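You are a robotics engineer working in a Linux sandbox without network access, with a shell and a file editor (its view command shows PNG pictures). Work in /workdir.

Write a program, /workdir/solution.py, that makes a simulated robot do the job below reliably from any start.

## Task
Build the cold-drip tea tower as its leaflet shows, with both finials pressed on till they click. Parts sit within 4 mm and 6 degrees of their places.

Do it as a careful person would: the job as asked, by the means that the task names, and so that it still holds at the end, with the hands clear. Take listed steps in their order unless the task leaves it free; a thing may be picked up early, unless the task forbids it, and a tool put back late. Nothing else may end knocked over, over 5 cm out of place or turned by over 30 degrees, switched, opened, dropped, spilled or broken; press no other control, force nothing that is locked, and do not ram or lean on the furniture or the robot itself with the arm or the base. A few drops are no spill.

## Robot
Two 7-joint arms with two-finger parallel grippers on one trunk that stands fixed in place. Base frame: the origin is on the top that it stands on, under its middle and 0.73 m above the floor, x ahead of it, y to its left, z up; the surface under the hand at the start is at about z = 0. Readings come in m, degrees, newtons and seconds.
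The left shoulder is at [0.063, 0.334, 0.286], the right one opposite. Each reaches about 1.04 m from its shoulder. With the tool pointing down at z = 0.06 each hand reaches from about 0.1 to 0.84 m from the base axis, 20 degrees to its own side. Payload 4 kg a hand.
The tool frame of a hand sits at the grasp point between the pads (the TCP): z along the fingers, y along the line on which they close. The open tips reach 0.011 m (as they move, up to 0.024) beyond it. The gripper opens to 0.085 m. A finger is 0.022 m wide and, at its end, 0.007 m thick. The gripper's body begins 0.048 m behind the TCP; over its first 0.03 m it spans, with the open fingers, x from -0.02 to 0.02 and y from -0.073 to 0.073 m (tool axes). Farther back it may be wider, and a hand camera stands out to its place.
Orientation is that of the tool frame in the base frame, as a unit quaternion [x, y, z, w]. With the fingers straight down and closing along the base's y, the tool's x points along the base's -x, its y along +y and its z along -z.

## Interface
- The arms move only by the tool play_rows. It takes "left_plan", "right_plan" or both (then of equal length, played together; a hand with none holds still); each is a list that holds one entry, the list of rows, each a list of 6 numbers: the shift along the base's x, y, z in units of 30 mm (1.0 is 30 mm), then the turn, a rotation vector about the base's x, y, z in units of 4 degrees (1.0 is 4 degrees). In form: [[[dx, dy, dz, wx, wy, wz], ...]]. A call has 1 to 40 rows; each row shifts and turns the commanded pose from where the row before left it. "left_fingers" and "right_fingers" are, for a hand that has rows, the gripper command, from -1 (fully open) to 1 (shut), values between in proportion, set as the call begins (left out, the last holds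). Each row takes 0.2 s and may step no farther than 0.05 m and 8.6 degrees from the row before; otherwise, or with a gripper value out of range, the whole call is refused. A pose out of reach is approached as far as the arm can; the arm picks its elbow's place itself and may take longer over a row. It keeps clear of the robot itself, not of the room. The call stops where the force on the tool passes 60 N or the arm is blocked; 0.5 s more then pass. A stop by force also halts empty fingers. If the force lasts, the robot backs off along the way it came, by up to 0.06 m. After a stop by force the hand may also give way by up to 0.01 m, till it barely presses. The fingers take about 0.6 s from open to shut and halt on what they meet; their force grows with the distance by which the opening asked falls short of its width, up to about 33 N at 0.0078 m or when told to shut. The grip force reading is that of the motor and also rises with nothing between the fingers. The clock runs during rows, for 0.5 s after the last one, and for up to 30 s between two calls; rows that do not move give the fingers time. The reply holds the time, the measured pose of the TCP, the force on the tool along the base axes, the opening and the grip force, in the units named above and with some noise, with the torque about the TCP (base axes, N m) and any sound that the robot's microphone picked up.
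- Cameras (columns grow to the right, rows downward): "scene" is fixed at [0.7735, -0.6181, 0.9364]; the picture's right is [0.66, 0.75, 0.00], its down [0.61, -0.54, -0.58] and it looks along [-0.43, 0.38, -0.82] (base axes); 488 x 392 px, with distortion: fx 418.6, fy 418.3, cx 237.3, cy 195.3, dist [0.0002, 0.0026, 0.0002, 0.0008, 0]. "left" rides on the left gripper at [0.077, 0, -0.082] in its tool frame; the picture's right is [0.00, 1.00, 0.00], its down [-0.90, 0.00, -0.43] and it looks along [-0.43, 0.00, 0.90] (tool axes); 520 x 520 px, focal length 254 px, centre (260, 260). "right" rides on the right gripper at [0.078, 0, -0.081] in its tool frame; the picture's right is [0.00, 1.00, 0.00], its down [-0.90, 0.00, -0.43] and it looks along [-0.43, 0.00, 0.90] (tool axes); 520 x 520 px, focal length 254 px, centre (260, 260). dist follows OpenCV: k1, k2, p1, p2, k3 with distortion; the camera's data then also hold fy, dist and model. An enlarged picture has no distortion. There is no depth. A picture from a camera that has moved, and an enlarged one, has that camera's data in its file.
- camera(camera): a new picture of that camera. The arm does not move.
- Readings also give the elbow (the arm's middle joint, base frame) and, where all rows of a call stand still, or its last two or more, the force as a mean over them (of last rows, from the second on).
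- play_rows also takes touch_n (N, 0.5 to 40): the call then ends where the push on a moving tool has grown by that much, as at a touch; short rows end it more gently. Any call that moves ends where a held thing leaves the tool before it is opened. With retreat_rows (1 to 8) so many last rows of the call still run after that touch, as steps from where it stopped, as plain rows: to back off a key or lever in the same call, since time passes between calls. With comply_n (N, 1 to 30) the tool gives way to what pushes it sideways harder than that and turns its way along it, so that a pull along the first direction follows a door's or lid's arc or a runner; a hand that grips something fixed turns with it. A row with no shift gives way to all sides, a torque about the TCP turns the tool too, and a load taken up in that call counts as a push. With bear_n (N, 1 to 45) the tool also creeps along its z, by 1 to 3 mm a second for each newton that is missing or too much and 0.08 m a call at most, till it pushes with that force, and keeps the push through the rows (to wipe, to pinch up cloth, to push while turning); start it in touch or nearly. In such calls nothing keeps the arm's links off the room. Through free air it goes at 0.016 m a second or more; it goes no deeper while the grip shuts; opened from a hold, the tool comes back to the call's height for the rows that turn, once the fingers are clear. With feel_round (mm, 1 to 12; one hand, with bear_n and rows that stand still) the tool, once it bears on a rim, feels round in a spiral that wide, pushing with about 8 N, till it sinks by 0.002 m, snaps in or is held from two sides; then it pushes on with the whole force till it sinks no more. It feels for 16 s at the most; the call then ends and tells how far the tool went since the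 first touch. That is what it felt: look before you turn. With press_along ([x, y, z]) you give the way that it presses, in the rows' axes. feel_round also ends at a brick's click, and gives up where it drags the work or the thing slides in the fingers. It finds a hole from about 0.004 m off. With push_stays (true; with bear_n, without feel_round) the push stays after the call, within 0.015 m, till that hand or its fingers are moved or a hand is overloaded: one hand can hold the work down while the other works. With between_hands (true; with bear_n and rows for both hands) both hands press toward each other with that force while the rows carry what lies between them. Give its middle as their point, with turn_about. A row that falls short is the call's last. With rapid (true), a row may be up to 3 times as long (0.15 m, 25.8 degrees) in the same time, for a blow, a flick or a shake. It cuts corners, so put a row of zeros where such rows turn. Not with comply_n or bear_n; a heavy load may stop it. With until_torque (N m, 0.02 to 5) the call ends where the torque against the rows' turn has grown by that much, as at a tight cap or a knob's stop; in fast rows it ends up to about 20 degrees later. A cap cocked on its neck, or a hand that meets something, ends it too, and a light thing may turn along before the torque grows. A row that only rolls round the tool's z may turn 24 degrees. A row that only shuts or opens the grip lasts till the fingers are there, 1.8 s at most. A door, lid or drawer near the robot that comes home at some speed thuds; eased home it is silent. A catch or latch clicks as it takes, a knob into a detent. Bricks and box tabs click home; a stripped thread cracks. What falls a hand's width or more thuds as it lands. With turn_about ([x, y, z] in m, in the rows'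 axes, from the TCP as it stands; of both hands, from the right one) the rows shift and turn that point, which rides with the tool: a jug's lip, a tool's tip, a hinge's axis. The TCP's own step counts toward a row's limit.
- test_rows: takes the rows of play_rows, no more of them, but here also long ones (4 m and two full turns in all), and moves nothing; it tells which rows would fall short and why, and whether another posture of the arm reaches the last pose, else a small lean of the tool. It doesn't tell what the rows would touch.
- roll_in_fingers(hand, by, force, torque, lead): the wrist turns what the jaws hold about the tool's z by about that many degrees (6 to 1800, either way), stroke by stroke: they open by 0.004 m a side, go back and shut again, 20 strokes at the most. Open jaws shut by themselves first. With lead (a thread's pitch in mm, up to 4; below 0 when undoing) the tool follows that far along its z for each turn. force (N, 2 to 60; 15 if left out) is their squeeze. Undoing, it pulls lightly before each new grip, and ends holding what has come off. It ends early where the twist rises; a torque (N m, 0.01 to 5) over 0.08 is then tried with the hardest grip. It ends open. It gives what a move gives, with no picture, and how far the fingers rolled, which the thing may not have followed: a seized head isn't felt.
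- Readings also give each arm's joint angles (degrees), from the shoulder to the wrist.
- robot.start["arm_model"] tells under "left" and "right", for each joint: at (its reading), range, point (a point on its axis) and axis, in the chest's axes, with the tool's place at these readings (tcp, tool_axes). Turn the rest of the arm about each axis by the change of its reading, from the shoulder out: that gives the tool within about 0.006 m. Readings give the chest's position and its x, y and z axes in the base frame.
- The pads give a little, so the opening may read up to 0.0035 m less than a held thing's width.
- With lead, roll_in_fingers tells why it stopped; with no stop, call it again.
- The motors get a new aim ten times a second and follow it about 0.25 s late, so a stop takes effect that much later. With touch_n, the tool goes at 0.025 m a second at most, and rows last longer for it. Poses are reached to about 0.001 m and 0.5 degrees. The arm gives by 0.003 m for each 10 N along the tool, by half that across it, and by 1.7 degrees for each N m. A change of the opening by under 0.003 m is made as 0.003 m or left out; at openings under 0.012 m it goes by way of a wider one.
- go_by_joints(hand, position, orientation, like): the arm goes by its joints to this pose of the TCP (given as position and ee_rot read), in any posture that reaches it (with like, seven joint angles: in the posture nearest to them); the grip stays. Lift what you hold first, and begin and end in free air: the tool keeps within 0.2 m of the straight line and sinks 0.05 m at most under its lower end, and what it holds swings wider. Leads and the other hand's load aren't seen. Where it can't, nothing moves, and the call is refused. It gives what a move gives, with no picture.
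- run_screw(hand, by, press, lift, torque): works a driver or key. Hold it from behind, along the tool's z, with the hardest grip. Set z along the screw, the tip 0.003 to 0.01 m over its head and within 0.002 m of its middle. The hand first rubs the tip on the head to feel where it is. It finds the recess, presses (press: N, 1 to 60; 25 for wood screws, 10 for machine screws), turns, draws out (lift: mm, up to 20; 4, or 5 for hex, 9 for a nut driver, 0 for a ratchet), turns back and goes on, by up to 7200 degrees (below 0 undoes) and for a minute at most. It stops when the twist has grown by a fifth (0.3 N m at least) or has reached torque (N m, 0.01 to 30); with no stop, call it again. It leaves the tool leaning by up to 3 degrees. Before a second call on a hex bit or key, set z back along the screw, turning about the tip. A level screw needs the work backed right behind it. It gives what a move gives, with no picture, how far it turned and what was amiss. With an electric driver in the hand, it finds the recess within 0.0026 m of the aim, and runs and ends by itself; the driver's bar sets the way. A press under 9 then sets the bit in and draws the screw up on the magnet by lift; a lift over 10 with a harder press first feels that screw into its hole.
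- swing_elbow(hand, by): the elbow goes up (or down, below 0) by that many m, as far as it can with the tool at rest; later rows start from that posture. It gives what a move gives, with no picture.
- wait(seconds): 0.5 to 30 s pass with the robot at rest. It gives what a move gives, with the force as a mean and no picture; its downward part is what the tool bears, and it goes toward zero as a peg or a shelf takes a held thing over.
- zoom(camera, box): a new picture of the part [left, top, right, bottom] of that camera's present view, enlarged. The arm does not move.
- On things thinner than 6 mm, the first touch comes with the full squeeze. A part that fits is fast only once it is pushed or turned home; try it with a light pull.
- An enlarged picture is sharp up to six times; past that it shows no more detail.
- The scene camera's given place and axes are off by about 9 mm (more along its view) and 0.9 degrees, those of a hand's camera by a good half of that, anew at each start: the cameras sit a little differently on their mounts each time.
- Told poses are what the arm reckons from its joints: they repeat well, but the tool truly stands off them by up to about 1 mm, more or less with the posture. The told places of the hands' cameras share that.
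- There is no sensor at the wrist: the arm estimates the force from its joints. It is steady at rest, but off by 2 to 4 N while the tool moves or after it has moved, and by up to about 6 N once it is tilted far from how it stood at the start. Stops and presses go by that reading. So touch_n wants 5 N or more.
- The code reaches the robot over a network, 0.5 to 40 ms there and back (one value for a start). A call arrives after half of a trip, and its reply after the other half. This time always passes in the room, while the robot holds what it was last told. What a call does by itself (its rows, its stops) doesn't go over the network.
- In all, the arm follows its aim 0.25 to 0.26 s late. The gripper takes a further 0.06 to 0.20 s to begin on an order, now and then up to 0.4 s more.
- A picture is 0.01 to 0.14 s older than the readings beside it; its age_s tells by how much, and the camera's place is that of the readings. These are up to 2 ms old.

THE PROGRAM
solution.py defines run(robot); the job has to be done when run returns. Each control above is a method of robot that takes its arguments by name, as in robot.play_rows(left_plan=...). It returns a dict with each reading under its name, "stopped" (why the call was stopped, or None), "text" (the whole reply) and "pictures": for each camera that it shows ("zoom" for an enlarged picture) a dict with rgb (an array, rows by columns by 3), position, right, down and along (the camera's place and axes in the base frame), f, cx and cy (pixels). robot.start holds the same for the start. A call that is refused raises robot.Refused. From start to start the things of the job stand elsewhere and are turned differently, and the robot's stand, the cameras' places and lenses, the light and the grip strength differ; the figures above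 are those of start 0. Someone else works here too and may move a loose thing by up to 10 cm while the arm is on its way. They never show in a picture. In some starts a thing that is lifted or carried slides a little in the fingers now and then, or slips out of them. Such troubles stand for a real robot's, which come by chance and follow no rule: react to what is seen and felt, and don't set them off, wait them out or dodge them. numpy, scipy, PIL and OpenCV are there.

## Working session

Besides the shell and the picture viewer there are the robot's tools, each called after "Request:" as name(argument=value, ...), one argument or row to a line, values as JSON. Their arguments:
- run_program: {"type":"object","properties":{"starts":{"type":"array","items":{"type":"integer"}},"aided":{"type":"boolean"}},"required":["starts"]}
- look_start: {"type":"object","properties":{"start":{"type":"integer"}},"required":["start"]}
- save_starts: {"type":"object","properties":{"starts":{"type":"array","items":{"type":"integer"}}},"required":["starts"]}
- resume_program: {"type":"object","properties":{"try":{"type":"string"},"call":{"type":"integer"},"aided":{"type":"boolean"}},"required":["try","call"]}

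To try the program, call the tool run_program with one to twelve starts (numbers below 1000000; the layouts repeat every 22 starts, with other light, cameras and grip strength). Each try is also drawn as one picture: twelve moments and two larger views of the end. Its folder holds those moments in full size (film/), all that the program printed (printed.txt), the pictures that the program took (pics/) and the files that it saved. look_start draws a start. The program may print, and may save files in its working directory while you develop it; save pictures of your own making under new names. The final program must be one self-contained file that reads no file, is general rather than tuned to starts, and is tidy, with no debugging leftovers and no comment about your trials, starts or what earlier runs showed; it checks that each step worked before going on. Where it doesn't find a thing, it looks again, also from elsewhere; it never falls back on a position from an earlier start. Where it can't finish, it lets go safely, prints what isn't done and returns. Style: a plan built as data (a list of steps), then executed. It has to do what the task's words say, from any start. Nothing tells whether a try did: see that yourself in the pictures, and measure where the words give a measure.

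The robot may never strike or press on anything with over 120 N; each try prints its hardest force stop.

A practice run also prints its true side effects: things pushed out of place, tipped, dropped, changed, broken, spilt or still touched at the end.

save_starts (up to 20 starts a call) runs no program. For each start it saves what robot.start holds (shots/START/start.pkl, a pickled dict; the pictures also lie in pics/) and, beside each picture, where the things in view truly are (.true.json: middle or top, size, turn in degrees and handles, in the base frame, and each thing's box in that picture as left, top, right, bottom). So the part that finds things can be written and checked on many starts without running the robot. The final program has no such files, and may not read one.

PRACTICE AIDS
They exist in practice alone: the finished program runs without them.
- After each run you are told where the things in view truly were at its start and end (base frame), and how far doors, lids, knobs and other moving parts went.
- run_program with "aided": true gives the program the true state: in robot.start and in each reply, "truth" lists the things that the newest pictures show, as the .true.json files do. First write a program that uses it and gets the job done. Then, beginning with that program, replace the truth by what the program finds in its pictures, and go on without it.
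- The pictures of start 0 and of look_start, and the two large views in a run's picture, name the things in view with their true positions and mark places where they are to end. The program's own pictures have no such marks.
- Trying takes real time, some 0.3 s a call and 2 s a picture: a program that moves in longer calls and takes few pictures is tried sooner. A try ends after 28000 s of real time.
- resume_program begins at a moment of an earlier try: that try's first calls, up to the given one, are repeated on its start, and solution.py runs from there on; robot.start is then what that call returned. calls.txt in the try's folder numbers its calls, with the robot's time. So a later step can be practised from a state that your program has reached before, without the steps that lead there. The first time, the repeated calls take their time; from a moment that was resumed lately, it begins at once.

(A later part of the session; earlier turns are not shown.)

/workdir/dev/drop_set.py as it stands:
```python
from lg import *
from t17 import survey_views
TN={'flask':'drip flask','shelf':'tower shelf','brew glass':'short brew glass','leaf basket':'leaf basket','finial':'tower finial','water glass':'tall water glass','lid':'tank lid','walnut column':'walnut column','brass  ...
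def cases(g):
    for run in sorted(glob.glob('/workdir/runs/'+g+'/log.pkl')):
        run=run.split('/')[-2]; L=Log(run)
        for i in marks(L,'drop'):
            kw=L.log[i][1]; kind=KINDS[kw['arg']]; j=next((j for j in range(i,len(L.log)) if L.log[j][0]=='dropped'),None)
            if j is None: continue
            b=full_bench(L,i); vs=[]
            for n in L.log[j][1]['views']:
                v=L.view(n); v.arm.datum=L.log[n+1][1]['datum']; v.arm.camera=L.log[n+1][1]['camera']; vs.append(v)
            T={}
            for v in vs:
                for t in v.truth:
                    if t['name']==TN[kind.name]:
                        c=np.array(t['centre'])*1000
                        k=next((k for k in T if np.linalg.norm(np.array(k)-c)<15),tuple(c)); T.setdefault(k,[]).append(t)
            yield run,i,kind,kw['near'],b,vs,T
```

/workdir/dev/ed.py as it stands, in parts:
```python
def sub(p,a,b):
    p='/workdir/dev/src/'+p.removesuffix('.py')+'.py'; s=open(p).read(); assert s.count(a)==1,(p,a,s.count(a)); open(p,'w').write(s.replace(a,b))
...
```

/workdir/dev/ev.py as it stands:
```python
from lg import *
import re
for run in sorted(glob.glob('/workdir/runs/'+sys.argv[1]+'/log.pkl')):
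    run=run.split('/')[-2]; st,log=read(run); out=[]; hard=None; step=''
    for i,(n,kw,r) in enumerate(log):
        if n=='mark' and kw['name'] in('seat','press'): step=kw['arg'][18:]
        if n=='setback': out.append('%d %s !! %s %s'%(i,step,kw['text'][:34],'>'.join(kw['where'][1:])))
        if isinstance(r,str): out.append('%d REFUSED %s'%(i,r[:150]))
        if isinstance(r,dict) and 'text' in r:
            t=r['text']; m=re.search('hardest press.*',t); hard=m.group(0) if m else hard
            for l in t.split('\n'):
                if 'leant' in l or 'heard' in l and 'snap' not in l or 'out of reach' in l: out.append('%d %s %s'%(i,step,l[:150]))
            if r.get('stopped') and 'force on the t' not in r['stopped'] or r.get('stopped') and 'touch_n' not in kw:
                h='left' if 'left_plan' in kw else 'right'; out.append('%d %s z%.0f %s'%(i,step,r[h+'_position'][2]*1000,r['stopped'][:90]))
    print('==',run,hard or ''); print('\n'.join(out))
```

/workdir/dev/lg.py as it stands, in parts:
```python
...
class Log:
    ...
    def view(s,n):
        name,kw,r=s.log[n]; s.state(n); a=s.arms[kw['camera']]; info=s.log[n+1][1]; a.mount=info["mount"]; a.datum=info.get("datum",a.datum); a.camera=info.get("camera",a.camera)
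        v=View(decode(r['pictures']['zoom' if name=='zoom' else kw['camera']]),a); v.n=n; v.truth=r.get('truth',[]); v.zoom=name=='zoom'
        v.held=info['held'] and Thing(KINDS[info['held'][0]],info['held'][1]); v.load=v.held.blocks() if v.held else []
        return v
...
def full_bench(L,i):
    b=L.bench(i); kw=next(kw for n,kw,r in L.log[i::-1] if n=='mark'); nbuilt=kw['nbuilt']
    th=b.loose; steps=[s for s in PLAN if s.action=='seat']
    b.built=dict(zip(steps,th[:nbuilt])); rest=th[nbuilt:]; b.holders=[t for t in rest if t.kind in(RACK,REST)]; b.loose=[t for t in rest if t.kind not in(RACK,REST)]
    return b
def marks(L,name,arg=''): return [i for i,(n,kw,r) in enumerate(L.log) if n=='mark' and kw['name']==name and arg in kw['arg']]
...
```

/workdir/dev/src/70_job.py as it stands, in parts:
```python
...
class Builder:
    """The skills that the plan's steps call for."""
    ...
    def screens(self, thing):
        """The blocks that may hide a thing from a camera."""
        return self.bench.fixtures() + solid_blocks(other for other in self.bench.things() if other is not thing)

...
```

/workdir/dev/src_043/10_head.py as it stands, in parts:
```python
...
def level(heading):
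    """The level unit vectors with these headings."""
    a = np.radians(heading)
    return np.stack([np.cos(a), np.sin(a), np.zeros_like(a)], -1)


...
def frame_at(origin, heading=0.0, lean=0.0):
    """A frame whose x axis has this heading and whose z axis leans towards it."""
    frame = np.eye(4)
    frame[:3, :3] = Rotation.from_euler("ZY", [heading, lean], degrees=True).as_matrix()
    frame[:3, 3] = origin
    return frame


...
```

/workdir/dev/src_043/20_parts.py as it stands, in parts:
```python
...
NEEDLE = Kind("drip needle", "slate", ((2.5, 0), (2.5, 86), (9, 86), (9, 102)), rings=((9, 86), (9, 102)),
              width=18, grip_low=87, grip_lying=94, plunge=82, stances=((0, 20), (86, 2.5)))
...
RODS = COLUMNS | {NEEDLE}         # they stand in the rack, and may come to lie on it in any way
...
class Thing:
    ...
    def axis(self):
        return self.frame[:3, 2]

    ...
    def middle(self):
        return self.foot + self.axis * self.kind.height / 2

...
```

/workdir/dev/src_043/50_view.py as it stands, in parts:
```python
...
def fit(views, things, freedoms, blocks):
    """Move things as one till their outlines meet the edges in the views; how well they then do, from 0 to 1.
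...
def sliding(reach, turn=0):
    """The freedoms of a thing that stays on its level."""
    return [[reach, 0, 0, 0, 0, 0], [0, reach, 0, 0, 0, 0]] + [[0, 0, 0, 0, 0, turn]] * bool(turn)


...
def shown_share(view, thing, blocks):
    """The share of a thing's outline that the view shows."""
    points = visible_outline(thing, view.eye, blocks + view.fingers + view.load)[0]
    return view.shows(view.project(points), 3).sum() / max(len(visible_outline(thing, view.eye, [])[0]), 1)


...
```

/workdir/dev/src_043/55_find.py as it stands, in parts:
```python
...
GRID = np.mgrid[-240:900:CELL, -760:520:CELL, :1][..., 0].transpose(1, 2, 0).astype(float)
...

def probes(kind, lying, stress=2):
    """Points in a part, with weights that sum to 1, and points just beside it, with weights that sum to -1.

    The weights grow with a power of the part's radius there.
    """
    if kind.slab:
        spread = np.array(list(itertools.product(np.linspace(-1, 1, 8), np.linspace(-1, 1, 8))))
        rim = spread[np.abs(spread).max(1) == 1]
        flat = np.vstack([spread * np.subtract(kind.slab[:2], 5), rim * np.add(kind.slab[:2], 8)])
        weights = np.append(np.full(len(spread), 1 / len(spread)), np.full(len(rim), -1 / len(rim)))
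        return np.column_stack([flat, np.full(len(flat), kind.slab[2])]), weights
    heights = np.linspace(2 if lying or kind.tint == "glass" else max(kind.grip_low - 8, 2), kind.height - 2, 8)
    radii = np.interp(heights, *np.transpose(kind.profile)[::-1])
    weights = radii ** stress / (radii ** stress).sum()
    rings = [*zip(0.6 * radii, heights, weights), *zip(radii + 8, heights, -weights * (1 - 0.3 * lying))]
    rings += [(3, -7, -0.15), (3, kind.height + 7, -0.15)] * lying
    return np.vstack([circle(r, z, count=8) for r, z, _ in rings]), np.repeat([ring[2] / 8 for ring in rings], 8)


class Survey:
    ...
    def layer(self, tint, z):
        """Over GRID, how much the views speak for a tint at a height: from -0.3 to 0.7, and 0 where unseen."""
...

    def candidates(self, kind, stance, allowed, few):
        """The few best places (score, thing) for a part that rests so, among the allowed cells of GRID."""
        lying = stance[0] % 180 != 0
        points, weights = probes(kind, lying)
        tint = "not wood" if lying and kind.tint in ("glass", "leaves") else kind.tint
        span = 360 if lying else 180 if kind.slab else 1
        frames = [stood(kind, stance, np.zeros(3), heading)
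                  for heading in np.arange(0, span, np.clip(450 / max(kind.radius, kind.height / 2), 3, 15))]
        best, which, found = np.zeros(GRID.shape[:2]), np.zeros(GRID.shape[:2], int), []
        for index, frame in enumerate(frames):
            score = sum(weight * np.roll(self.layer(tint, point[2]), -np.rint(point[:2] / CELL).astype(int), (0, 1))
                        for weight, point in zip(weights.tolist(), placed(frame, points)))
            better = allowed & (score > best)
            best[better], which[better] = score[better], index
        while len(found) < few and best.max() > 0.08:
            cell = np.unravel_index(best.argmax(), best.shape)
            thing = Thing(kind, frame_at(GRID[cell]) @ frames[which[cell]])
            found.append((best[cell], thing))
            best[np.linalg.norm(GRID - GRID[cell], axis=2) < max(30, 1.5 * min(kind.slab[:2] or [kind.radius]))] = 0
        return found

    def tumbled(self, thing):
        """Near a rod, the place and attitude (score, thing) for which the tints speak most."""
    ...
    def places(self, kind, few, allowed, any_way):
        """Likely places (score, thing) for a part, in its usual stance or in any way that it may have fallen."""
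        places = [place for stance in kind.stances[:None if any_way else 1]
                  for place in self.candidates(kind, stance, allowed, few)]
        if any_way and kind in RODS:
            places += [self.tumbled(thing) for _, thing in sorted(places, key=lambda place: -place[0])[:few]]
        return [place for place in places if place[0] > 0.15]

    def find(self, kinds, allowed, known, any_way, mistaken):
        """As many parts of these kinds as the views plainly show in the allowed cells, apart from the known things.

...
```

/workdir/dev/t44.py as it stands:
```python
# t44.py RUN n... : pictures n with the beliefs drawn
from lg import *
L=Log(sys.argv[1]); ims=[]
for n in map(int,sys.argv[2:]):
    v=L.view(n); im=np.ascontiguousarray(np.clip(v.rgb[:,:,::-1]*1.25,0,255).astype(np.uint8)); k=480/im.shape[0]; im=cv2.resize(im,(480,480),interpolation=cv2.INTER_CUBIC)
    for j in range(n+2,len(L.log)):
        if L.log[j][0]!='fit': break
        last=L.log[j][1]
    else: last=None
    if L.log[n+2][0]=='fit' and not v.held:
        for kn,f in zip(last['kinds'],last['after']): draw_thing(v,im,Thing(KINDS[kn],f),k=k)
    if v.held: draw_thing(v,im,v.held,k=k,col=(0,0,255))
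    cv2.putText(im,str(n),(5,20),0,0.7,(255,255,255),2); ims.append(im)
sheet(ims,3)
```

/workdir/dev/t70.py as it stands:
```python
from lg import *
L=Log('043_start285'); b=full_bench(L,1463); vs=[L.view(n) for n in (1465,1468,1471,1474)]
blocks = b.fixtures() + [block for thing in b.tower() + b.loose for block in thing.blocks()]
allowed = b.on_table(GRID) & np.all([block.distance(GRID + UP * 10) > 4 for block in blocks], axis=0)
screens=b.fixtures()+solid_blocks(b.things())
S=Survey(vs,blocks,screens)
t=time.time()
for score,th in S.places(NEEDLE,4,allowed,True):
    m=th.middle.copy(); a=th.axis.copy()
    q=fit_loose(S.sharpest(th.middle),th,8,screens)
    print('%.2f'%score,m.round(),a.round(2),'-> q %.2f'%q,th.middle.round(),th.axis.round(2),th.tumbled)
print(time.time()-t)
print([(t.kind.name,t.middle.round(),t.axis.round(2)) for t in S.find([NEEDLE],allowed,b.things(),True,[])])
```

```bash
cd /workdir/dev; cat t43.py; echo ----; cat t38.py; python ev.py '0[34]*' 2>&1 | cut -c1-220 | head -80
```

```text
# for every Missing setback: estimate against truth
from lg import *
from drop_set import TN
for run in sorted(glob.glob('/workdir/runs/'+sys.argv[1]+'/log.pkl')):
    run=run.split('/')[-2]; L=Log(run)
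    for i,(n,kw,r) in enumerate(L.log):
        if n=='setback' and 'not where' in kw['text'] and kw['where'][-1] in('sight','take_hold','inspect'):
            f=[k for m,k,_ in L.log[max(i-45,0):i] if m=='fit']; j=max(j for j in range(i) if L.log[j][0] in('zoom','camera')); f=[k for m,k,_ in L.log[j:i] if m=='fit']
            if not f: print(run,i,'no fit'); continue
            k=KINDS[f[0]['kinds'][0]]; th=Thing(k,f[0]['before'][0]); T=[t for _,_,r in L.log[j:j+60] if isinstance(r,dict) for t in r.get('truth',[]) if t['name']==TN[k.name]]
            t=min(T,key=lambda t:np.linalg.norm(np.array(t['centre'])*1000-th.middle)) if T else None
            print(run,i,'pic',j,k.name,kw['where'][-3:],'believed',th.middle.round(0),round(th.lean),'true',t and (t['centre'],t['tilt']),'best q %.2f'%max(x['q'] for x in f))
----
# offline re-run of every search after a loss: t38.py GLOB [entry ...]
from lg import *
from drop_set import TN
ims=[]; only=[int(a) for a in sys.argv[2:]]
for run in sorted(glob.glob('/workdir/runs/'+sys.argv[1]+'/log.pkl')):
    run=run.split('/')[-2]; L=Log(run)
    for i in marks(L,'search')[1:]:
        if only and i not in only: continue
        j=next((j for j in range(i+1,len(L.log)) if L.log[j][0]=='mark'),len(L.log))
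        ns=[kw['n'] for n,kw,r in L.log[i:j] if n=='view'][:4]
        if not ns: continue
        b=full_bench(L,i); vs=[L.view(n) for n in ns]
        B=Builder.__new__(Builder); B.bench=b; B.rig=type('R',(),dict(arms=b.arms)); n=len(b.loose); want=B.wanted(); t0=time.time()
        if only:
            f0=fit_loose
            def spy(views,thing,*a,**k):
                m=thing.middle; q=f0(views,thing,*a,**k); print('   cand',thing.kind.name,m.round(0),'->',thing.middle.round(0),round(heading_of(thing.axis)),round(thing.lean),'q %.2f'%q); return q
            Survey.find.__globals__['fit_loose']=spy
        B.take_stock(vs,True); new=b.loose[n:]
        if not new: print(run[-8:],i,[k.name for k in want],'NOT FOUND'); continue
        for x in new:
            T=[t for v in vs for t in v.truth if t['name']==TN[x.kind.name]][::-1]
            if not T: print(run,i,x.kind.name,'FALSE',x.middle.round(0)); continue
            t=min(T,key=lambda t:np.linalg.norm(np.array(t['centre'])*1000-x.middle)); c=np.array(t['centre'])*1000
            s=Survey([],[],B.screens(x)); s.views=vs; q=fit(s.sharpest(x.middle),[x.copy()],sliding(0.5),s.screens)
            print(run[-8:],i,'%-13s'%x.kind.name,'tilt',t['tilt'],'| q %.2f'%q,(x.middle-c).round(1),'lean %.0f'%x.lean,'T'*x.tumbled,'%.1fs'%(time.time()-t0))
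            if x.lean>10: ims.append(crop(s.sharpest(x.middle)[0] if s.sharpest(x.middle) else vs[0],x,S=260,gain=1.1,pad=1.5))
if ims: sheet(ims[:36],6)
== 030_start123 
128 flask z94 stopped in row 5 (right hand): the held thing left the tool; the commanded pose is now the
130 flask !! the flask has slipped down in the  fetch>pick>rise>slide>arrive>check_hold
836 finial (first) heard: thud
863 finial (first) !! the finial is not where it was inspect
1162 finial (second) z116 stopped in row 40 (right hand): the held thing left the tool; the commanded pose is now th
1164 finial (second) !! the finial is not where it was fetch>shift>put_down>go>arrive>check_hold
1352 finial (second) !! the finial is not where it was inspect
1433 finial (second) !! no finial was found fetch
1502 finial (second) !! no finial was found fetch
1570 finial (second) !! no finial was found fetch
1639 finial (second) !! no finial was found fetch
1707 finial (second) !! no finial was found fetch
1776 finial (second) !! no finial was found fetch
1844 finial (second) !! no finial was found fetch
1913 finial (second) !! no finial was found fetch
1981 finial (second) !! no finial was found fetch
2050 finial (second) !! no finial was found fetch
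2118 finial (second) !! no finial was found fetch
2187 finial (second) !! no finial was found fetch
2256 finial (second) !! no finial was found fetch
2324 finial (second) !! no finial was found fetch
== 030_start127 
830 finial (first) !! the finial is not where it was inspect
962 finial (first) !! no clear path for the right hand fetch>shift>put_down>go>refuse
1272 finial (first) heard: thud
1325 finial (second) !! no finial was found fetch
1525 finial (second) !! the finial is not where it was inspect
1605 finial (second) !! no finial was found fetch
1674 finial (second) !! no finial was found fetch
1742 finial (second) !! no finial was found fetch
1811 finial (second) !! no finial was found fetch
1880 finial (second) !! no finial was found fetch
1948 finial (second) !! no finial was found fetch
2017 finial (second) !! no finial was found fetch
2085 finial (second) !! no finial was found fetch
2154 finial (second) !! no finial was found fetch
2222 finial (second) !! no finial was found fetch
2291 finial (second) !! no finial was found fetch
2360 finial (second) !! no finial was found fetch
2428 finial (second) !! no finial was found fetch
2497 finial (second) !! no finial was found fetch
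== 030_start132 
846  finial (first) !! the finial did not click 
866  finial (first) !! the finial did not click 
886  finial (first) !! the finial did not click 
921  finial (first) !! the finial sits askew inspect
1314 finial (second) heard: thud
1315 finial (second) heard: thud, thud
1342 finial (second) !! the finial is not where it was inspect
1359 finial (second) !! the finial cannot be reached fetch>shift
1419 finial (second) !! the finial is not where it was fetch>shift>pick>take_hold>sight
1475 finial (second) !! the finial is not where it was fetch>shift>pick>take_hold>sight
1532 finial (second) !! the finial is not where it was fetch>shift>pick>take_hold>sight
1549 finial (second) !! the finial cannot be reached fetch>shift
1600 finial (second) !! the finial is not where it was fetch>pick>take_hold>sight
1656 finial (second) !! the finial is not where it was fetch>pick>take_hold>sight
1711 finial (second) !! the finial is not where it was fetch>pick>take_hold>sight
1767 finial (second) !! the finial is not where it was fetch>shift>pick>take_hold>sight
1823 finial (second) !! the finial is not where it was fetch>shift>pick>take_hold>sight
1882 finial (second) !! the finial is not where it was fetch>pick>take_hold>sight
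1938 finial (second) !! the finial is not where it was fetch>shift>pick>take_hold>sight
1992 finial (second) !! the finial is not where it was fetch>shift>pick>take_hold>sight
2048 finial (second) !! the finial is not where it was fetch>shift>pick>take_hold>sight
2067 finial (second) !! the finial cannot be reached fetch>shift
== 031_start123 
323 shelf z66 stopped in row 5 (right hand): the held thing left the tool; the commanded pose is now the
325 shelf !! the shelf is not where it was fetch>pick>rise>slide>arrive>check_hold
841 finial (first) z174 stopped in row 5 (right hand): the held thing left the tool; the commanded pose is now the
843 finial (first) !! the finial is not where it was <genexpr>>_offer>line_up>overlook>go>arrive>check_hold
950 finial (first) !! again <genexpr>>_offer
1004 finial (first) heard: thud
1004 finial (first) z262 stopped in row 10 (right hand): the held thing left the tool; the commanded pose is now th
1006 finial (first) !! the finial is not where it was <genexpr>>_offer>line_up>overlook>go>arrive>check_hold
1210 finial (first) !! again <genexpr>>_offer
1300 finial (first) z89 stopped in row 15 (right hand): the held thing left the tool; the commanded pose is now th
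1302 finial (first) !! the finial is not where it was <genexpr>>_offer>put_back>put_down>go>arrive>check_hold
1470 finial (first) !! again <genexpr>>_offer
1509 finial (first) !! the finial is not where it was fetch>pick>take_hold>sight
1619 finial (first) !! again <genexpr>>_offer
```

```bash
cd /workdir/dev; (time python t38.py '02[4-9]*' > base38a.txt 2>&1) 2>&1 | grep real; wc -l base38a.txt; grep -c "NOT FOUND" base38a.txt; grep -c FALSE base38a.txt; cat t36.py; nproc; python lg.py 043*299* 1174 1230 | grep -v "   fit" | cut -c1-180
```

```text
Still running in the background as job /tmp/bash_jobs.1000/06281de3b9e9 (pid 32470).
```

```bash
cd /workdir/dev; nproc; wc -l base38a.txt; tail -5 base38a.txt; cat t36.py; python lg.py 043*299* 1174 1230 | grep -v "   fit" | cut -c1-180
```

```text
2
112 base38a.txt
_start55 748 shelf         tilt 0 | q 0.61 [ 0.7 -0.5  0. ] lean 0  2.7s
_start55 846 brew glass    tilt 0 | q 0.46 [ 0.5 -2.   0. ] lean 0  3.4s
_start55 946 leaf basket   tilt 82 | q 0.54 [ 0.5  0.2 -0.1] lean 83  2.7s
_start55 1082 brass column  tilt 27 | q 0.65 [ 0.2 -0.1 -1.9] lean 27 T 7.5s
_start55from drop_set import *
ims=[]
only=sys.argv[2:]
for run,i,kind,near,b,vs,T in cases(sys.argv[1]):
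    if only and kind.name.split()[0] not in only: continue
    if not only and kind in (SHELF,LID): continue
    ts=sorted(T.values(),key=lambda ts:np.linalg.norm(np.array(ts[0]['centre'][:2])*1000-near[:2]))
    allT=[t for v in vs[-1:] for t in v.truth]
    stand=[o for o in b.loose if o.foot[2]!=0 and o.kind not in RODS and o.kind not in (SHELF,FINIAL)]
    if kind in RODS: b.loose=[o for o in b.loose if o.kind not in RODS or not o.tumbled]
    B=Builder.__new__(Builder); B.bench=b; B.wanted=lambda:[kind]; n=len(b.loose); t0=time.time()
    B.take_stock(vs,True); new=b.loose[n:]
    if not new: print(run[-2:],i,'%-13s'%kind.name,'NOT FOUND',[(t[-1]['centre'],t[-1]['tilt']) for t in ts]); continue
    x=new[0]; tt=min(ts,key=lambda t:np.linalg.norm(np.array(t[-1]['centre'])*1000-x.middle),default=None)
    if tt is None: print(run[-2:],i,kind.name,'FALSE',x.middle); continue
    t=tt[-1]; c=np.array(t['centre'])*1000; s=Survey([],[],B.screens(x)); s.views=vs; q=fit(s.sharpest(x.middle),[x.copy()],sliding(0.5),s.screens)
    print(run[-2:],i,'%-13s'%kind.name,'tilt',t['tilt'],'moving' if tt[0]['centre']!=t['centre'] else '','| q %.2f'%q,(x.middle-c).round(1),'lean %.0f'%x.lean,'T'*x.tumbled,'%.1fs'%(time.time()-t0))
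    ims.append(crop(s.sharpest(x.middle)[0] if s.sharpest(x.middle) else vs[0],x,S=260,gain=1.1,pad=1.5))
sheet(ims[:36],6)
1174 ## seat panel 6: seat the finial (second)
1175 ## shift 
1176 play r 13 {'fingers': -1.0} t933 [ 58.9 172.  176.2  30.5 -15. ] o85.1 f [-2. -1.  0.] q3 5  
1177 camera right 
1179 zoom right [213, 112, 299, 198]
1181 play r 11 {'fingers': -1.0} t936 [174.7 157.7 175.9 102.5 -15.1] o85.1 f [-0.  1. -1.] q3 -26  
1182 go_b r 0  t938 [174.7 158.  176.2 102.4 -14.9] o85.1 f [-0. -1. -0.] q3 1  
1183 play r 5 {'fingers': -1.0} t939 [219.6 145.6 176.8 130.9 -15.2] o85.1 f [-1. -0.  1.] q3 -10  
1184 camera right 
1186 zoom right [213, 114, 299, 200]
1188 zoom right [213, 114, 299, 200]
1221 !! {'text': 'the finial cannot be reached', 'where': ['seat', 'fetch', 'shift']}
1222 ## recover the finial cannot be reached
1223 ## search 
1224 play r 19 {'fingers': -1.0} t946 [228.5 230.1 254.7   5.6  30.4] o85.1 f [ 0. -1. -1.] q3 14  
1225 camera right 
1227 play r 13 {'fingers': -1.0} t949 [129.9  99.3 232.8  80.7 -15.3] o85.1 f [-1. -2.  0.] q3 9  
1228 camera right 
```

```bash
cd /workdir/dev; python ev.py '043*299*' | cut -c1-200 | head -8; python t44.py 043_start299 1177 1179 1184 1186 1225 1228
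```

```text
== 043_start299 
618 shelf z257 stopped in row 6 (right hand): the held thing left the tool; the commanded pose is now the
620 shelf !! the shelf is not where it was <genexpr>>offer>line_up>overlook>go>arrive>check_hold
743 finial (first) z119 stopped in row 8 (right hand): the held thing left the tool; the commanded pose is now the
745 finial (first) !! the finial is not where it was fetch>shift>put_down>go>arrive>check_hold
877 finial (first) z67 stopped in row 5 (right hand): the held thing left the tool; the commanded pose is now the
879 finial (first) !! the finial is not where it was fetch>shift>pick>rise>slide>arrive>check_hold
1221 finial (second) !! the finial cannot be reached fetch>shift
```

View /workdir/dev/a.png

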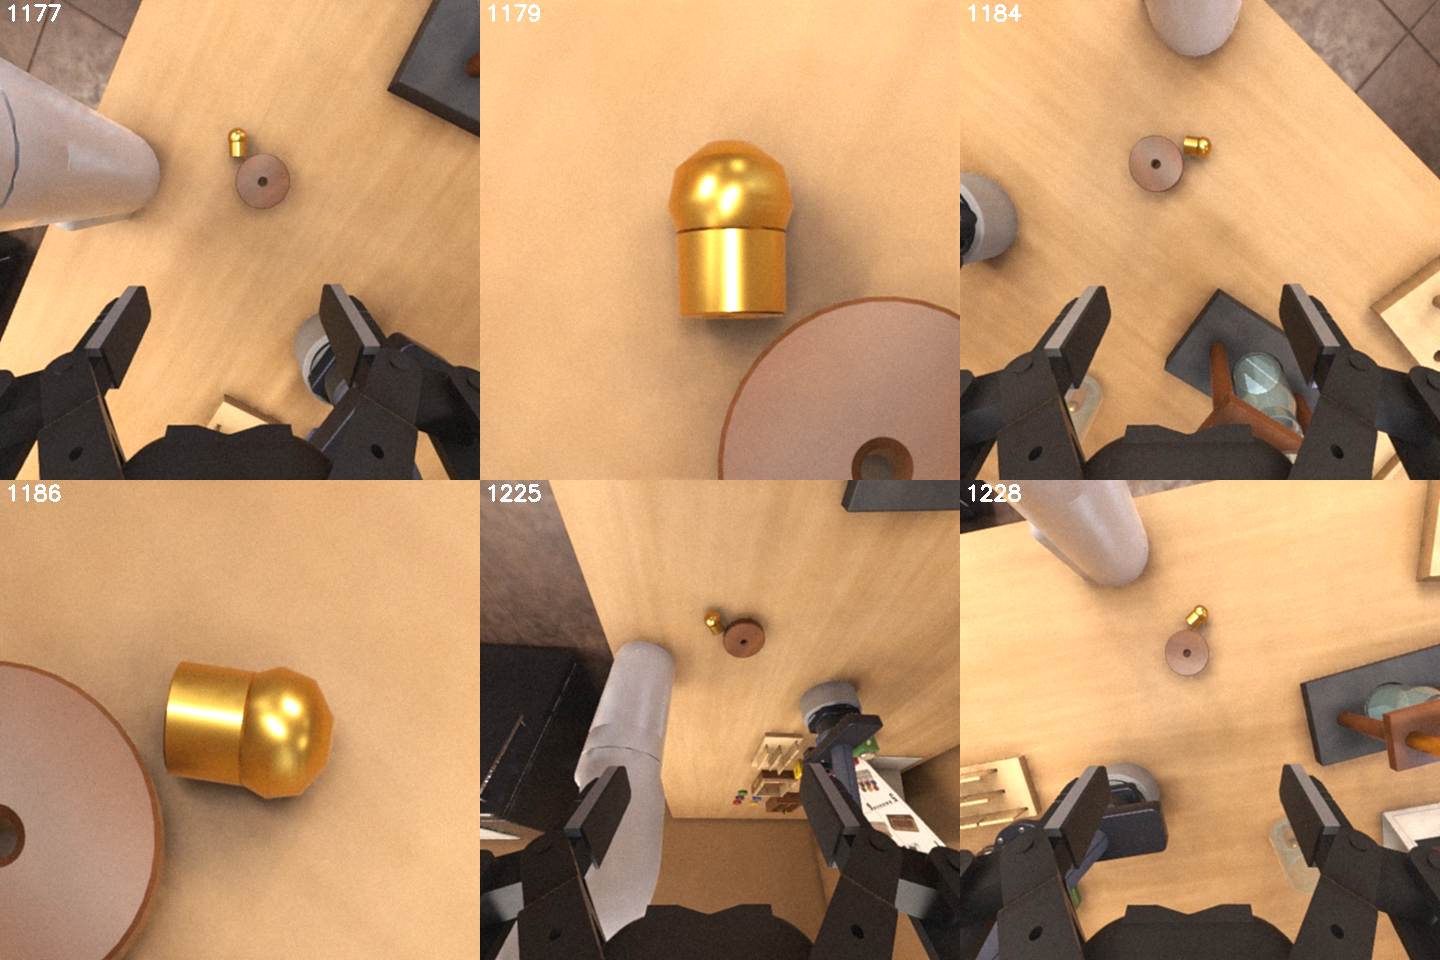

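```bash
cd /workdir/dev; cat > t71.py <<'EOF'
# quality of known loose parts in the search views: as believed, and shifted by 15 mm
from lg import *
import collections
Q=collections.defaultdict(list); rng=np.random.default_rng(0)
for run in sorted(sum((glob.glob('/workdir/runs/'+g+'/log.pkl') for g in sys.argv[1:]),[])):
    run=run.split('/')[-2]; L=Log(run)
    for i in marks(L,'search')[1:4]:
        j=next((j for j in range(i+1,len(L.log)) if L.log[j][0]=='mark'),len(L.log))
        ns=[kw['n'] for n,kw,r in L.log[i:j] if n=='view'][:4]
        if not ns: continue
        b=full_bench(L,i); vs=[L.view(n) for n in ns]
        B=Builder.__new__(Builder); B.bench=b
        for th in b.loose:
            blocks=B.screens(th)
            sh=[v for v in vs if np.linalg.norm(v.eye-th.middle)<480 and shown_share(v,th,blocks)>0.6]
            if len(sh)<2: continue
            q=[max(fit(sh,[Thing(th.kind,frame_at(d)@th.frame)],sliding(r),blocks) for r in (2,6)) for d in (np.zeros(3),15*level(rng.uniform(0,360)))]
            Q[th.kind.name].append(q)
            if q[0]<0.45: print(run,i,th.kind.name,len(sh),np.round(q,2))
for k,v in Q.items():
    v=np.array(v); print('%-14s'%k,len(v),'true',np.percentile(v[:,0],[0,10,50]).round(2),'off',np.percentile(v[:,1],[50,90,100]).round(2))
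EOF
timeout 500 python t71.py '03[2-7]*' '043*'
```

```text
032_start146 714 water glass 4 [0.44 0.26]
032_start147 722 water glass 2 [0.44 0.28]
034_start159 769 water glass 3 [0.45 0.22]
037_start251 126 brew glass 2 [0.39 0.29]
037_start251 480 water glass 3 [0.42 0.34]
037_start251 574 water glass 2 [0.43 0.28]
037_start253 803 water glass 4 [0.44 0.23]
037_start254 123 brew glass 4 [0.43 0.27]
043_start280 125 water glass 3 [0.38 0.24]
043_start299 622 drip needle 2 [0.4  0.45]
043_start299 748 lid 4 [0.29 0.32]
043_start299 748 water glass 2 [0.43 0.29]
043_start299 882 lid 2 [0.42 0.37]
043_start300 725 water glass 3 [0.4  0.28]
lid            26 true [0.29 0.56 0.69] off [0.29 0.33 0.37]
finial         32 true [0.45 0.53 0.64] off [0.34 0.43 0.44]
water glass    25 true [0.38 0.42 0.46] off [0.28 0.34 0.39]
shelf          8 true [0.66 0.66 0.67] off [0.44 0.5  0.52]
brass column   9 true [0.6  0.61 0.66] off [0.32 0.38 0.38]
drip needle    16 true [0.4  0.49 0.54] off [0.32 0.45 0.51]
leaf basket    6 true [0.54 0.54 0.58] off [0.31 0.34 0.35]
brew glass     4 true [0.39 0.4  0.46] off [0.28 0.33 0.34]
walnut column  3 true [0.66 0.67 0.7 ] off [0.26 0.28 0.28]
```

```bash
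cd /workdir/dev; cat ed.py; cat > e1.py <<'EOF'
from ed import *
F='src/55_find.py'
sub(F,'''    def candidates(self, kind, stance, allowed, few):
        """The few best places (score, thing) for a part that rests so, among the allowed cells of GRID."""
        lying = stance[0] % 180 != 0
        points, weights = probes(kind, lying)
        tint = "not wood" if lying and kind.tint in ("glass", "leaves") else kind.tint
''','''    def candidates(self, kind, stance, allowed, few, stress=2):
        """The few best places (score, thing) for a part that rests so, among the allowed cells of GRID."""
        lying = stance[0] % 180 != 0
        points, weights = probes(kind, lying, stress)
        tint = "not wood" if lying and (kind.tint in ("glass", "leaves") or not stress) else kind.tint
''')
sub(F,'''def probes(kind, lying, stress=2):''','''def probes(kind, lying, stress):''')
sub(F,'''        if any_way and kind in RODS:
            places += [self.tumbled(thing) for _, thing in sorted(places, key=lambda place: -place[0])[:few]]
''','''        if any_way and kind in RODS:
            starts = sorted(places, key=lambda place: -place[0])[:few]
            if kind is NEEDLE:          # its head may be hard to tell from what it lies on, but not its stem
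                starts += self.candidates(kind, kind.stances[-1], allowed, 2, stress=0)
            places += [self.tumbled(thing) for _, thing in starts]
''')
EOF
python e1.py; cat >> t70.py <<'EOF'
print([(round(s,2),t.middle.round(),t.axis.round(2)) for s,t in S.candidates(NEEDLE,NEEDLE.stances[-1],allowed,6,0)])
im=np.hstack([np.clip((S.layer('not wood',z)+0.3)*255,0,255).astype('u1') for z in (0,8,16,24)]); cv2.imwrite('a.png',cv2.resize(im,None,fx=1.3,fy=1.3,interpolation=cv2.INTER_NEAREST))
EOF
python t70.py
```

```text
def sub(p,a,b):
    p='/workdir/dev/src/'+p.removesuffix('.py')+'.py'; s=open(p).read(); assert s.count(a)==1,(p,a,s.count(a)); open(p,'w').write(s.replace(a,b))
def cut(p,a,b,new):
    p='/workdir/dev/src/'+p.removesuffix('.py')+'.py'; s=open(p).read(); assert s.count(a)==1,(p,a,s.count(a)); i=s.index(a); j=s.index(b,i) if b else len(s); open(p,'w').write(s[:i]+new+s[j:])
0.19 [ 94.  84. 100.] [0.91 0.01 0.41] -> q 0.48 [ 88.  82. 103.] [0.92 0.12 0.37] True
0.29 [378. 431.   3.] [ 0.04 -1.    0.05] -> q 0.63 [370. 432.  16.] [-0.    0.99 -0.15] True
0.24 [655. 254.  52.] [ 0.61 -0.01 -0.8 ] -> q 0.45 [656. 261.  67.] [-0.67 -0.05  0.74] True
3.788320541381836
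[('drip needle', array([370., 432.,  16.]), array([-0.  ,  0.99, -0.15]))]Traceback (most recent call last):
  File "/workdir/dev/e1.py", line 3, in <module>
    sub(F,'''    def candidates(self, kind, stance, allowed, few):
    ~~~^^^^^^^^^^^^^^^^^^^^^^^^^^^^^^^^^^^^^^^^^^^^^^^^^^^^^^^^^^^
            """The few best places (score, thing) for a part that rests so, among the allowed cells of GRID."""
            ^^^^^^^^^^^^^^^^^^^^^^^^^^^^^^^^^^^^^^^^^^^^^^^^^^^^^^^^^^^^^^^^^^^^^^^^^^^^^^^^^^^^^^^^^^^^^^^^^^^
    ...<7 lines>...
            tint = "not wood" if lying and (kind.tint in ("glass", "leaves") or not stress) else kind.tint
            ^^^^^^^^^^^^^^^^^^^^^^^^^^^^^^^^^^^^^^^^^^^^^^^^^^^^^^^^^^^^^^^^^^^^^^^^^^^^^^^^^^^^^^^^^^^^^^
    ''')
    ^^^^
  File "/workdir/dev/ed.py", line 2, in sub
    p='/workdir/dev/src/'+p.removesuffix('.py')+'.py'; s=open(p).read(); assert s.count(a)==1,(p,a,s.count(a)); open(p,'w').write(s.replace(a,b))
                                                         ~~~~^^^
FileNotFoundError: [Errno 2] No such file or directory: '/workdir/dev/src/src/55_find.py'
Traceback (most recent call last):
  File "/workdir/dev/t70.py", line 14, in <module>
    print([(round(s,2),t.middle.round(),t.axis.round(2)) for s,t in S.candidates(NEEDLE,NEEDLE.stances[-1],allowed,6,0)])
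                                                                    ~~~~~~~~~~~~^^^^^^^^^^^^^^^^^^^^^^^^^^^^^^^^^^^^^^^
TypeError: Survey.candidates() takes 5 positional arguments but 6 were given
```

View /workdir/dev/a.png

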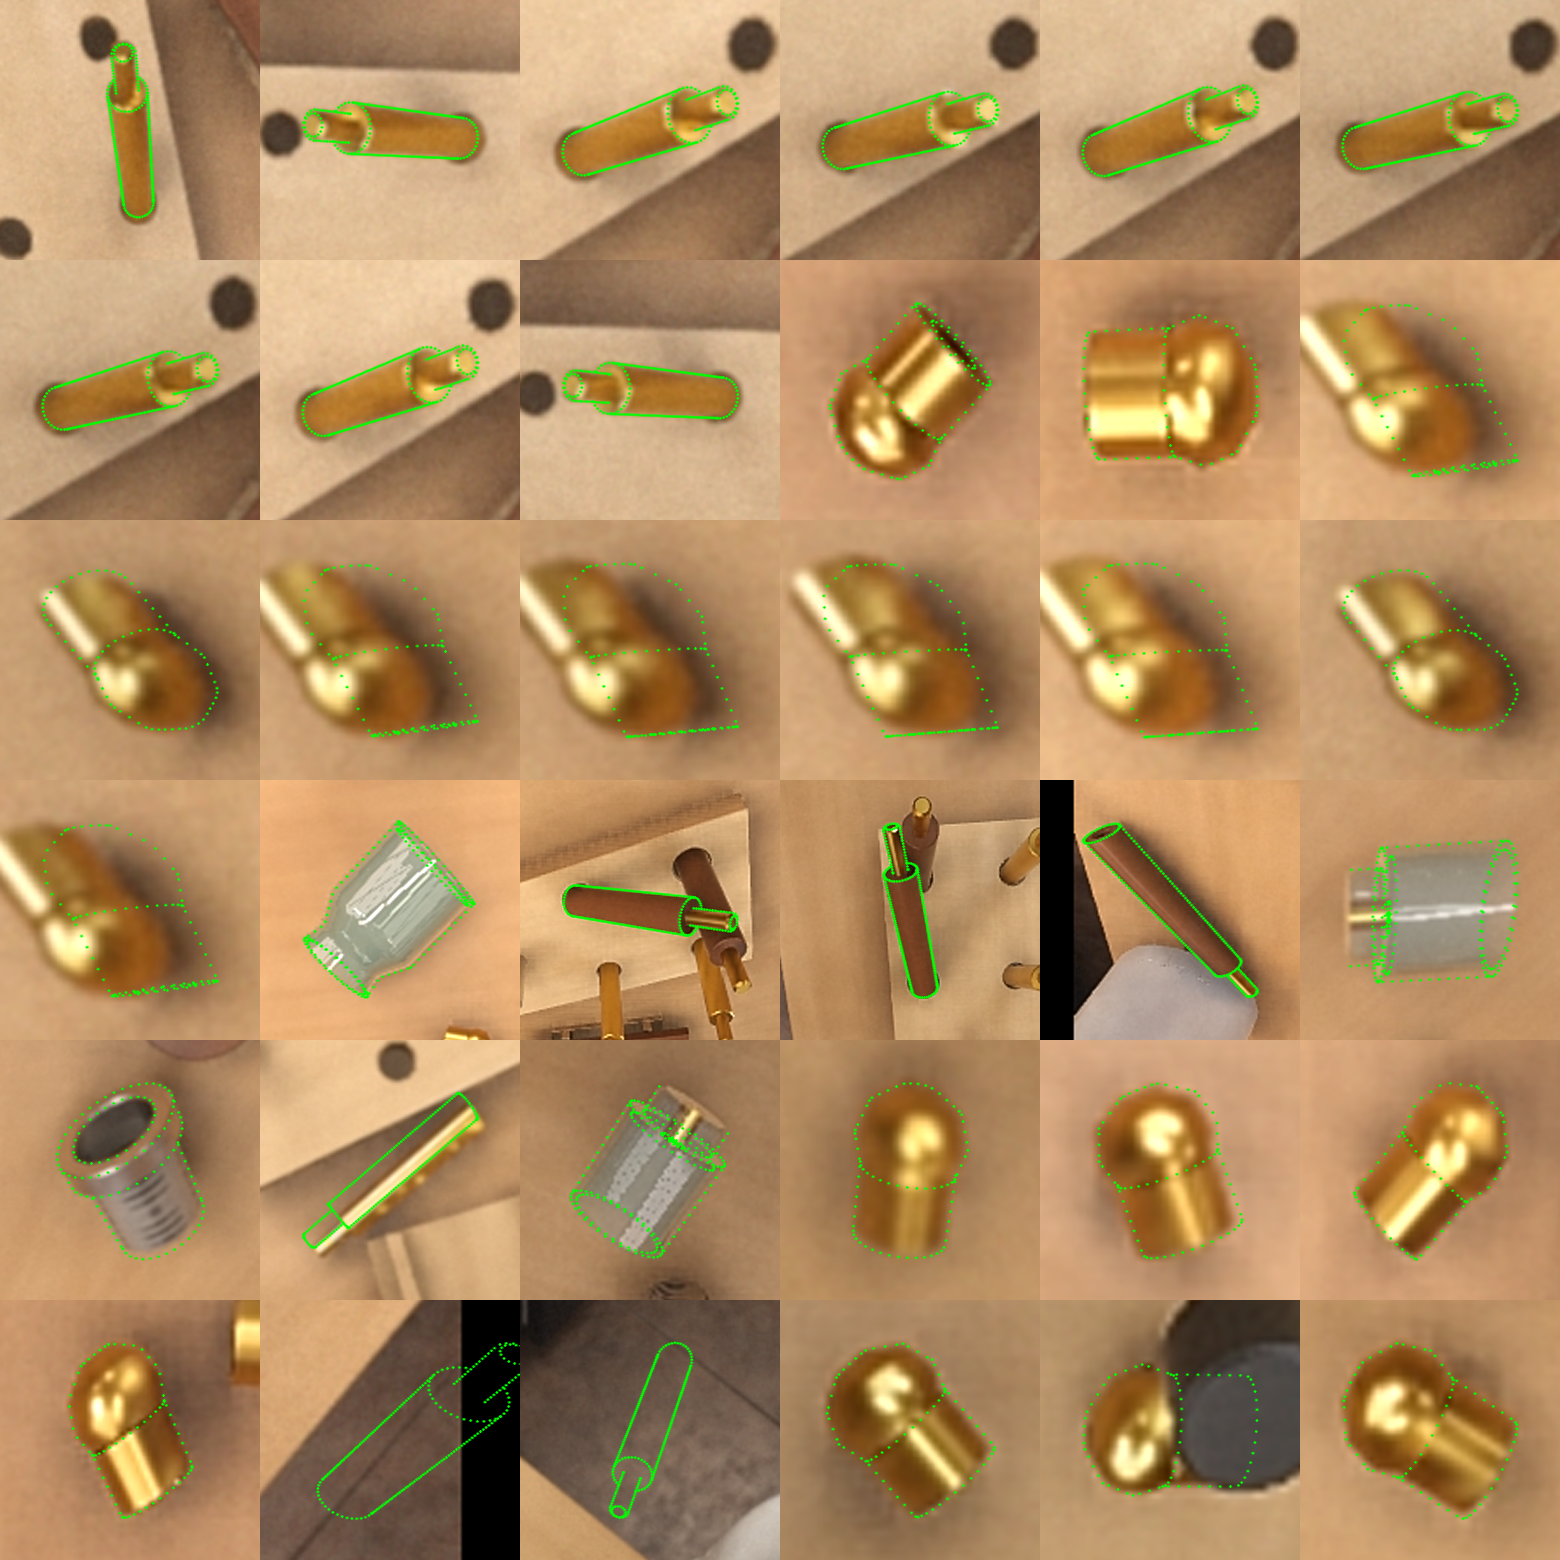

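```bash
cd /workdir/dev; sed -i "s#F='src/55_find.py'#F='55_find'#" e1.py; python e1.py; python t70.py; cut -c1-110 base38a.txt | awk '{print}' | grep -n -i "false\|not found" | head -20
```

```text
0.19 [ 94.  84. 100.] [0.91 0.01 0.41] -> q 0.48 [ 88.  82. 103.] [0.92 0.12 0.37] True
0.29 [378. 431.   3.] [ 0.04 -1.    0.05] -> q 0.63 [370. 432.  16.] [-0.    0.99 -0.15] True
0.24 [655. 254.  52.] [ 0.61 -0.01 -0.8 ] -> q 0.45 [656. 261.  67.] [-0.67 -0.05  0.74] True
0.34 [393. 227.  45.] [-0.53 -0.22 -0.82] -> q 0.39 [389. 226.  43.] [0.52 0.23 0.82] True
0.28 [407. 421.   4.] [ 0.59 -0.8   0.05] -> q 0.29 [402. 424.   7.] [ 0.56 -0.83  0.05] True
6.038016080856323
[('drip needle', array([370., 432.,  16.]), array([-0.  ,  0.99, -0.15]))]
[(np.float64(0.29), array([396., 228.,   6.]), array([-0.97, -0.24,  0.07])), (np.float64(0.26), array([400., 380.,   6.]), array([1.  , 0.  , 0.07])), (np.float64(0.23), array([452., 380.,   6.]), array([1.  , 0.  , 0.07])), (np.float64(0.23), array([576., 380.,   6.]), array([1.  , 0.  , 0.07])), (np.float64(0.23), array([360., 380.,   6.]), array([1.  , 0.  , 0.07])), (np.float64(0.22), array([488., 380.,   6.]), array([1.  , 0.  , 0.07]))]
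33:_start22 392 ['walnut column'] NOT FOUND
64:_start46 234 ['walnut column'] NOT FOUND
67:_start46 450 ['walnut column'] NOT FOUND
68:_start46 545 ['walnut column'] NOT FOUND
69:_start46 618 ['walnut column'] NOT FOUND
70:_start46 701 ['walnut column'] NOT FOUND
124:029_start104 562 brass column FALSE [ 621. -362.   59.]
125:029_start104 1049 finial FALSE [251. -11.  11.]
126:029_start109 121 flask FALSE [ 54. 203.  40.]
127:029_start109 169 flask FALSE [-135.  -77.   40.]
128:029_start109 1102 finial FALSE [ 237. -116.   14.]
129:029_start123 317 shelf FALSE [601.  -8.  21.]
130:029_start123 915 finial FALSE [393. 309.  11.]
131:029_start127 362 brew glass FALSE [185. 188.  32.]
132:029_start127 956 finial FALSE [ 557. -157.   11.]
133:start127 1009 ['finial'] NOT FOUND
134:start127 1092 ['finial'] NOT FOUND
135:start127 1160 ['finial'] NOT FOUND
136:start127 1229 ['finial'] NOT FOUND
137:start127 1297 ['finial'] NOT FOUND
```

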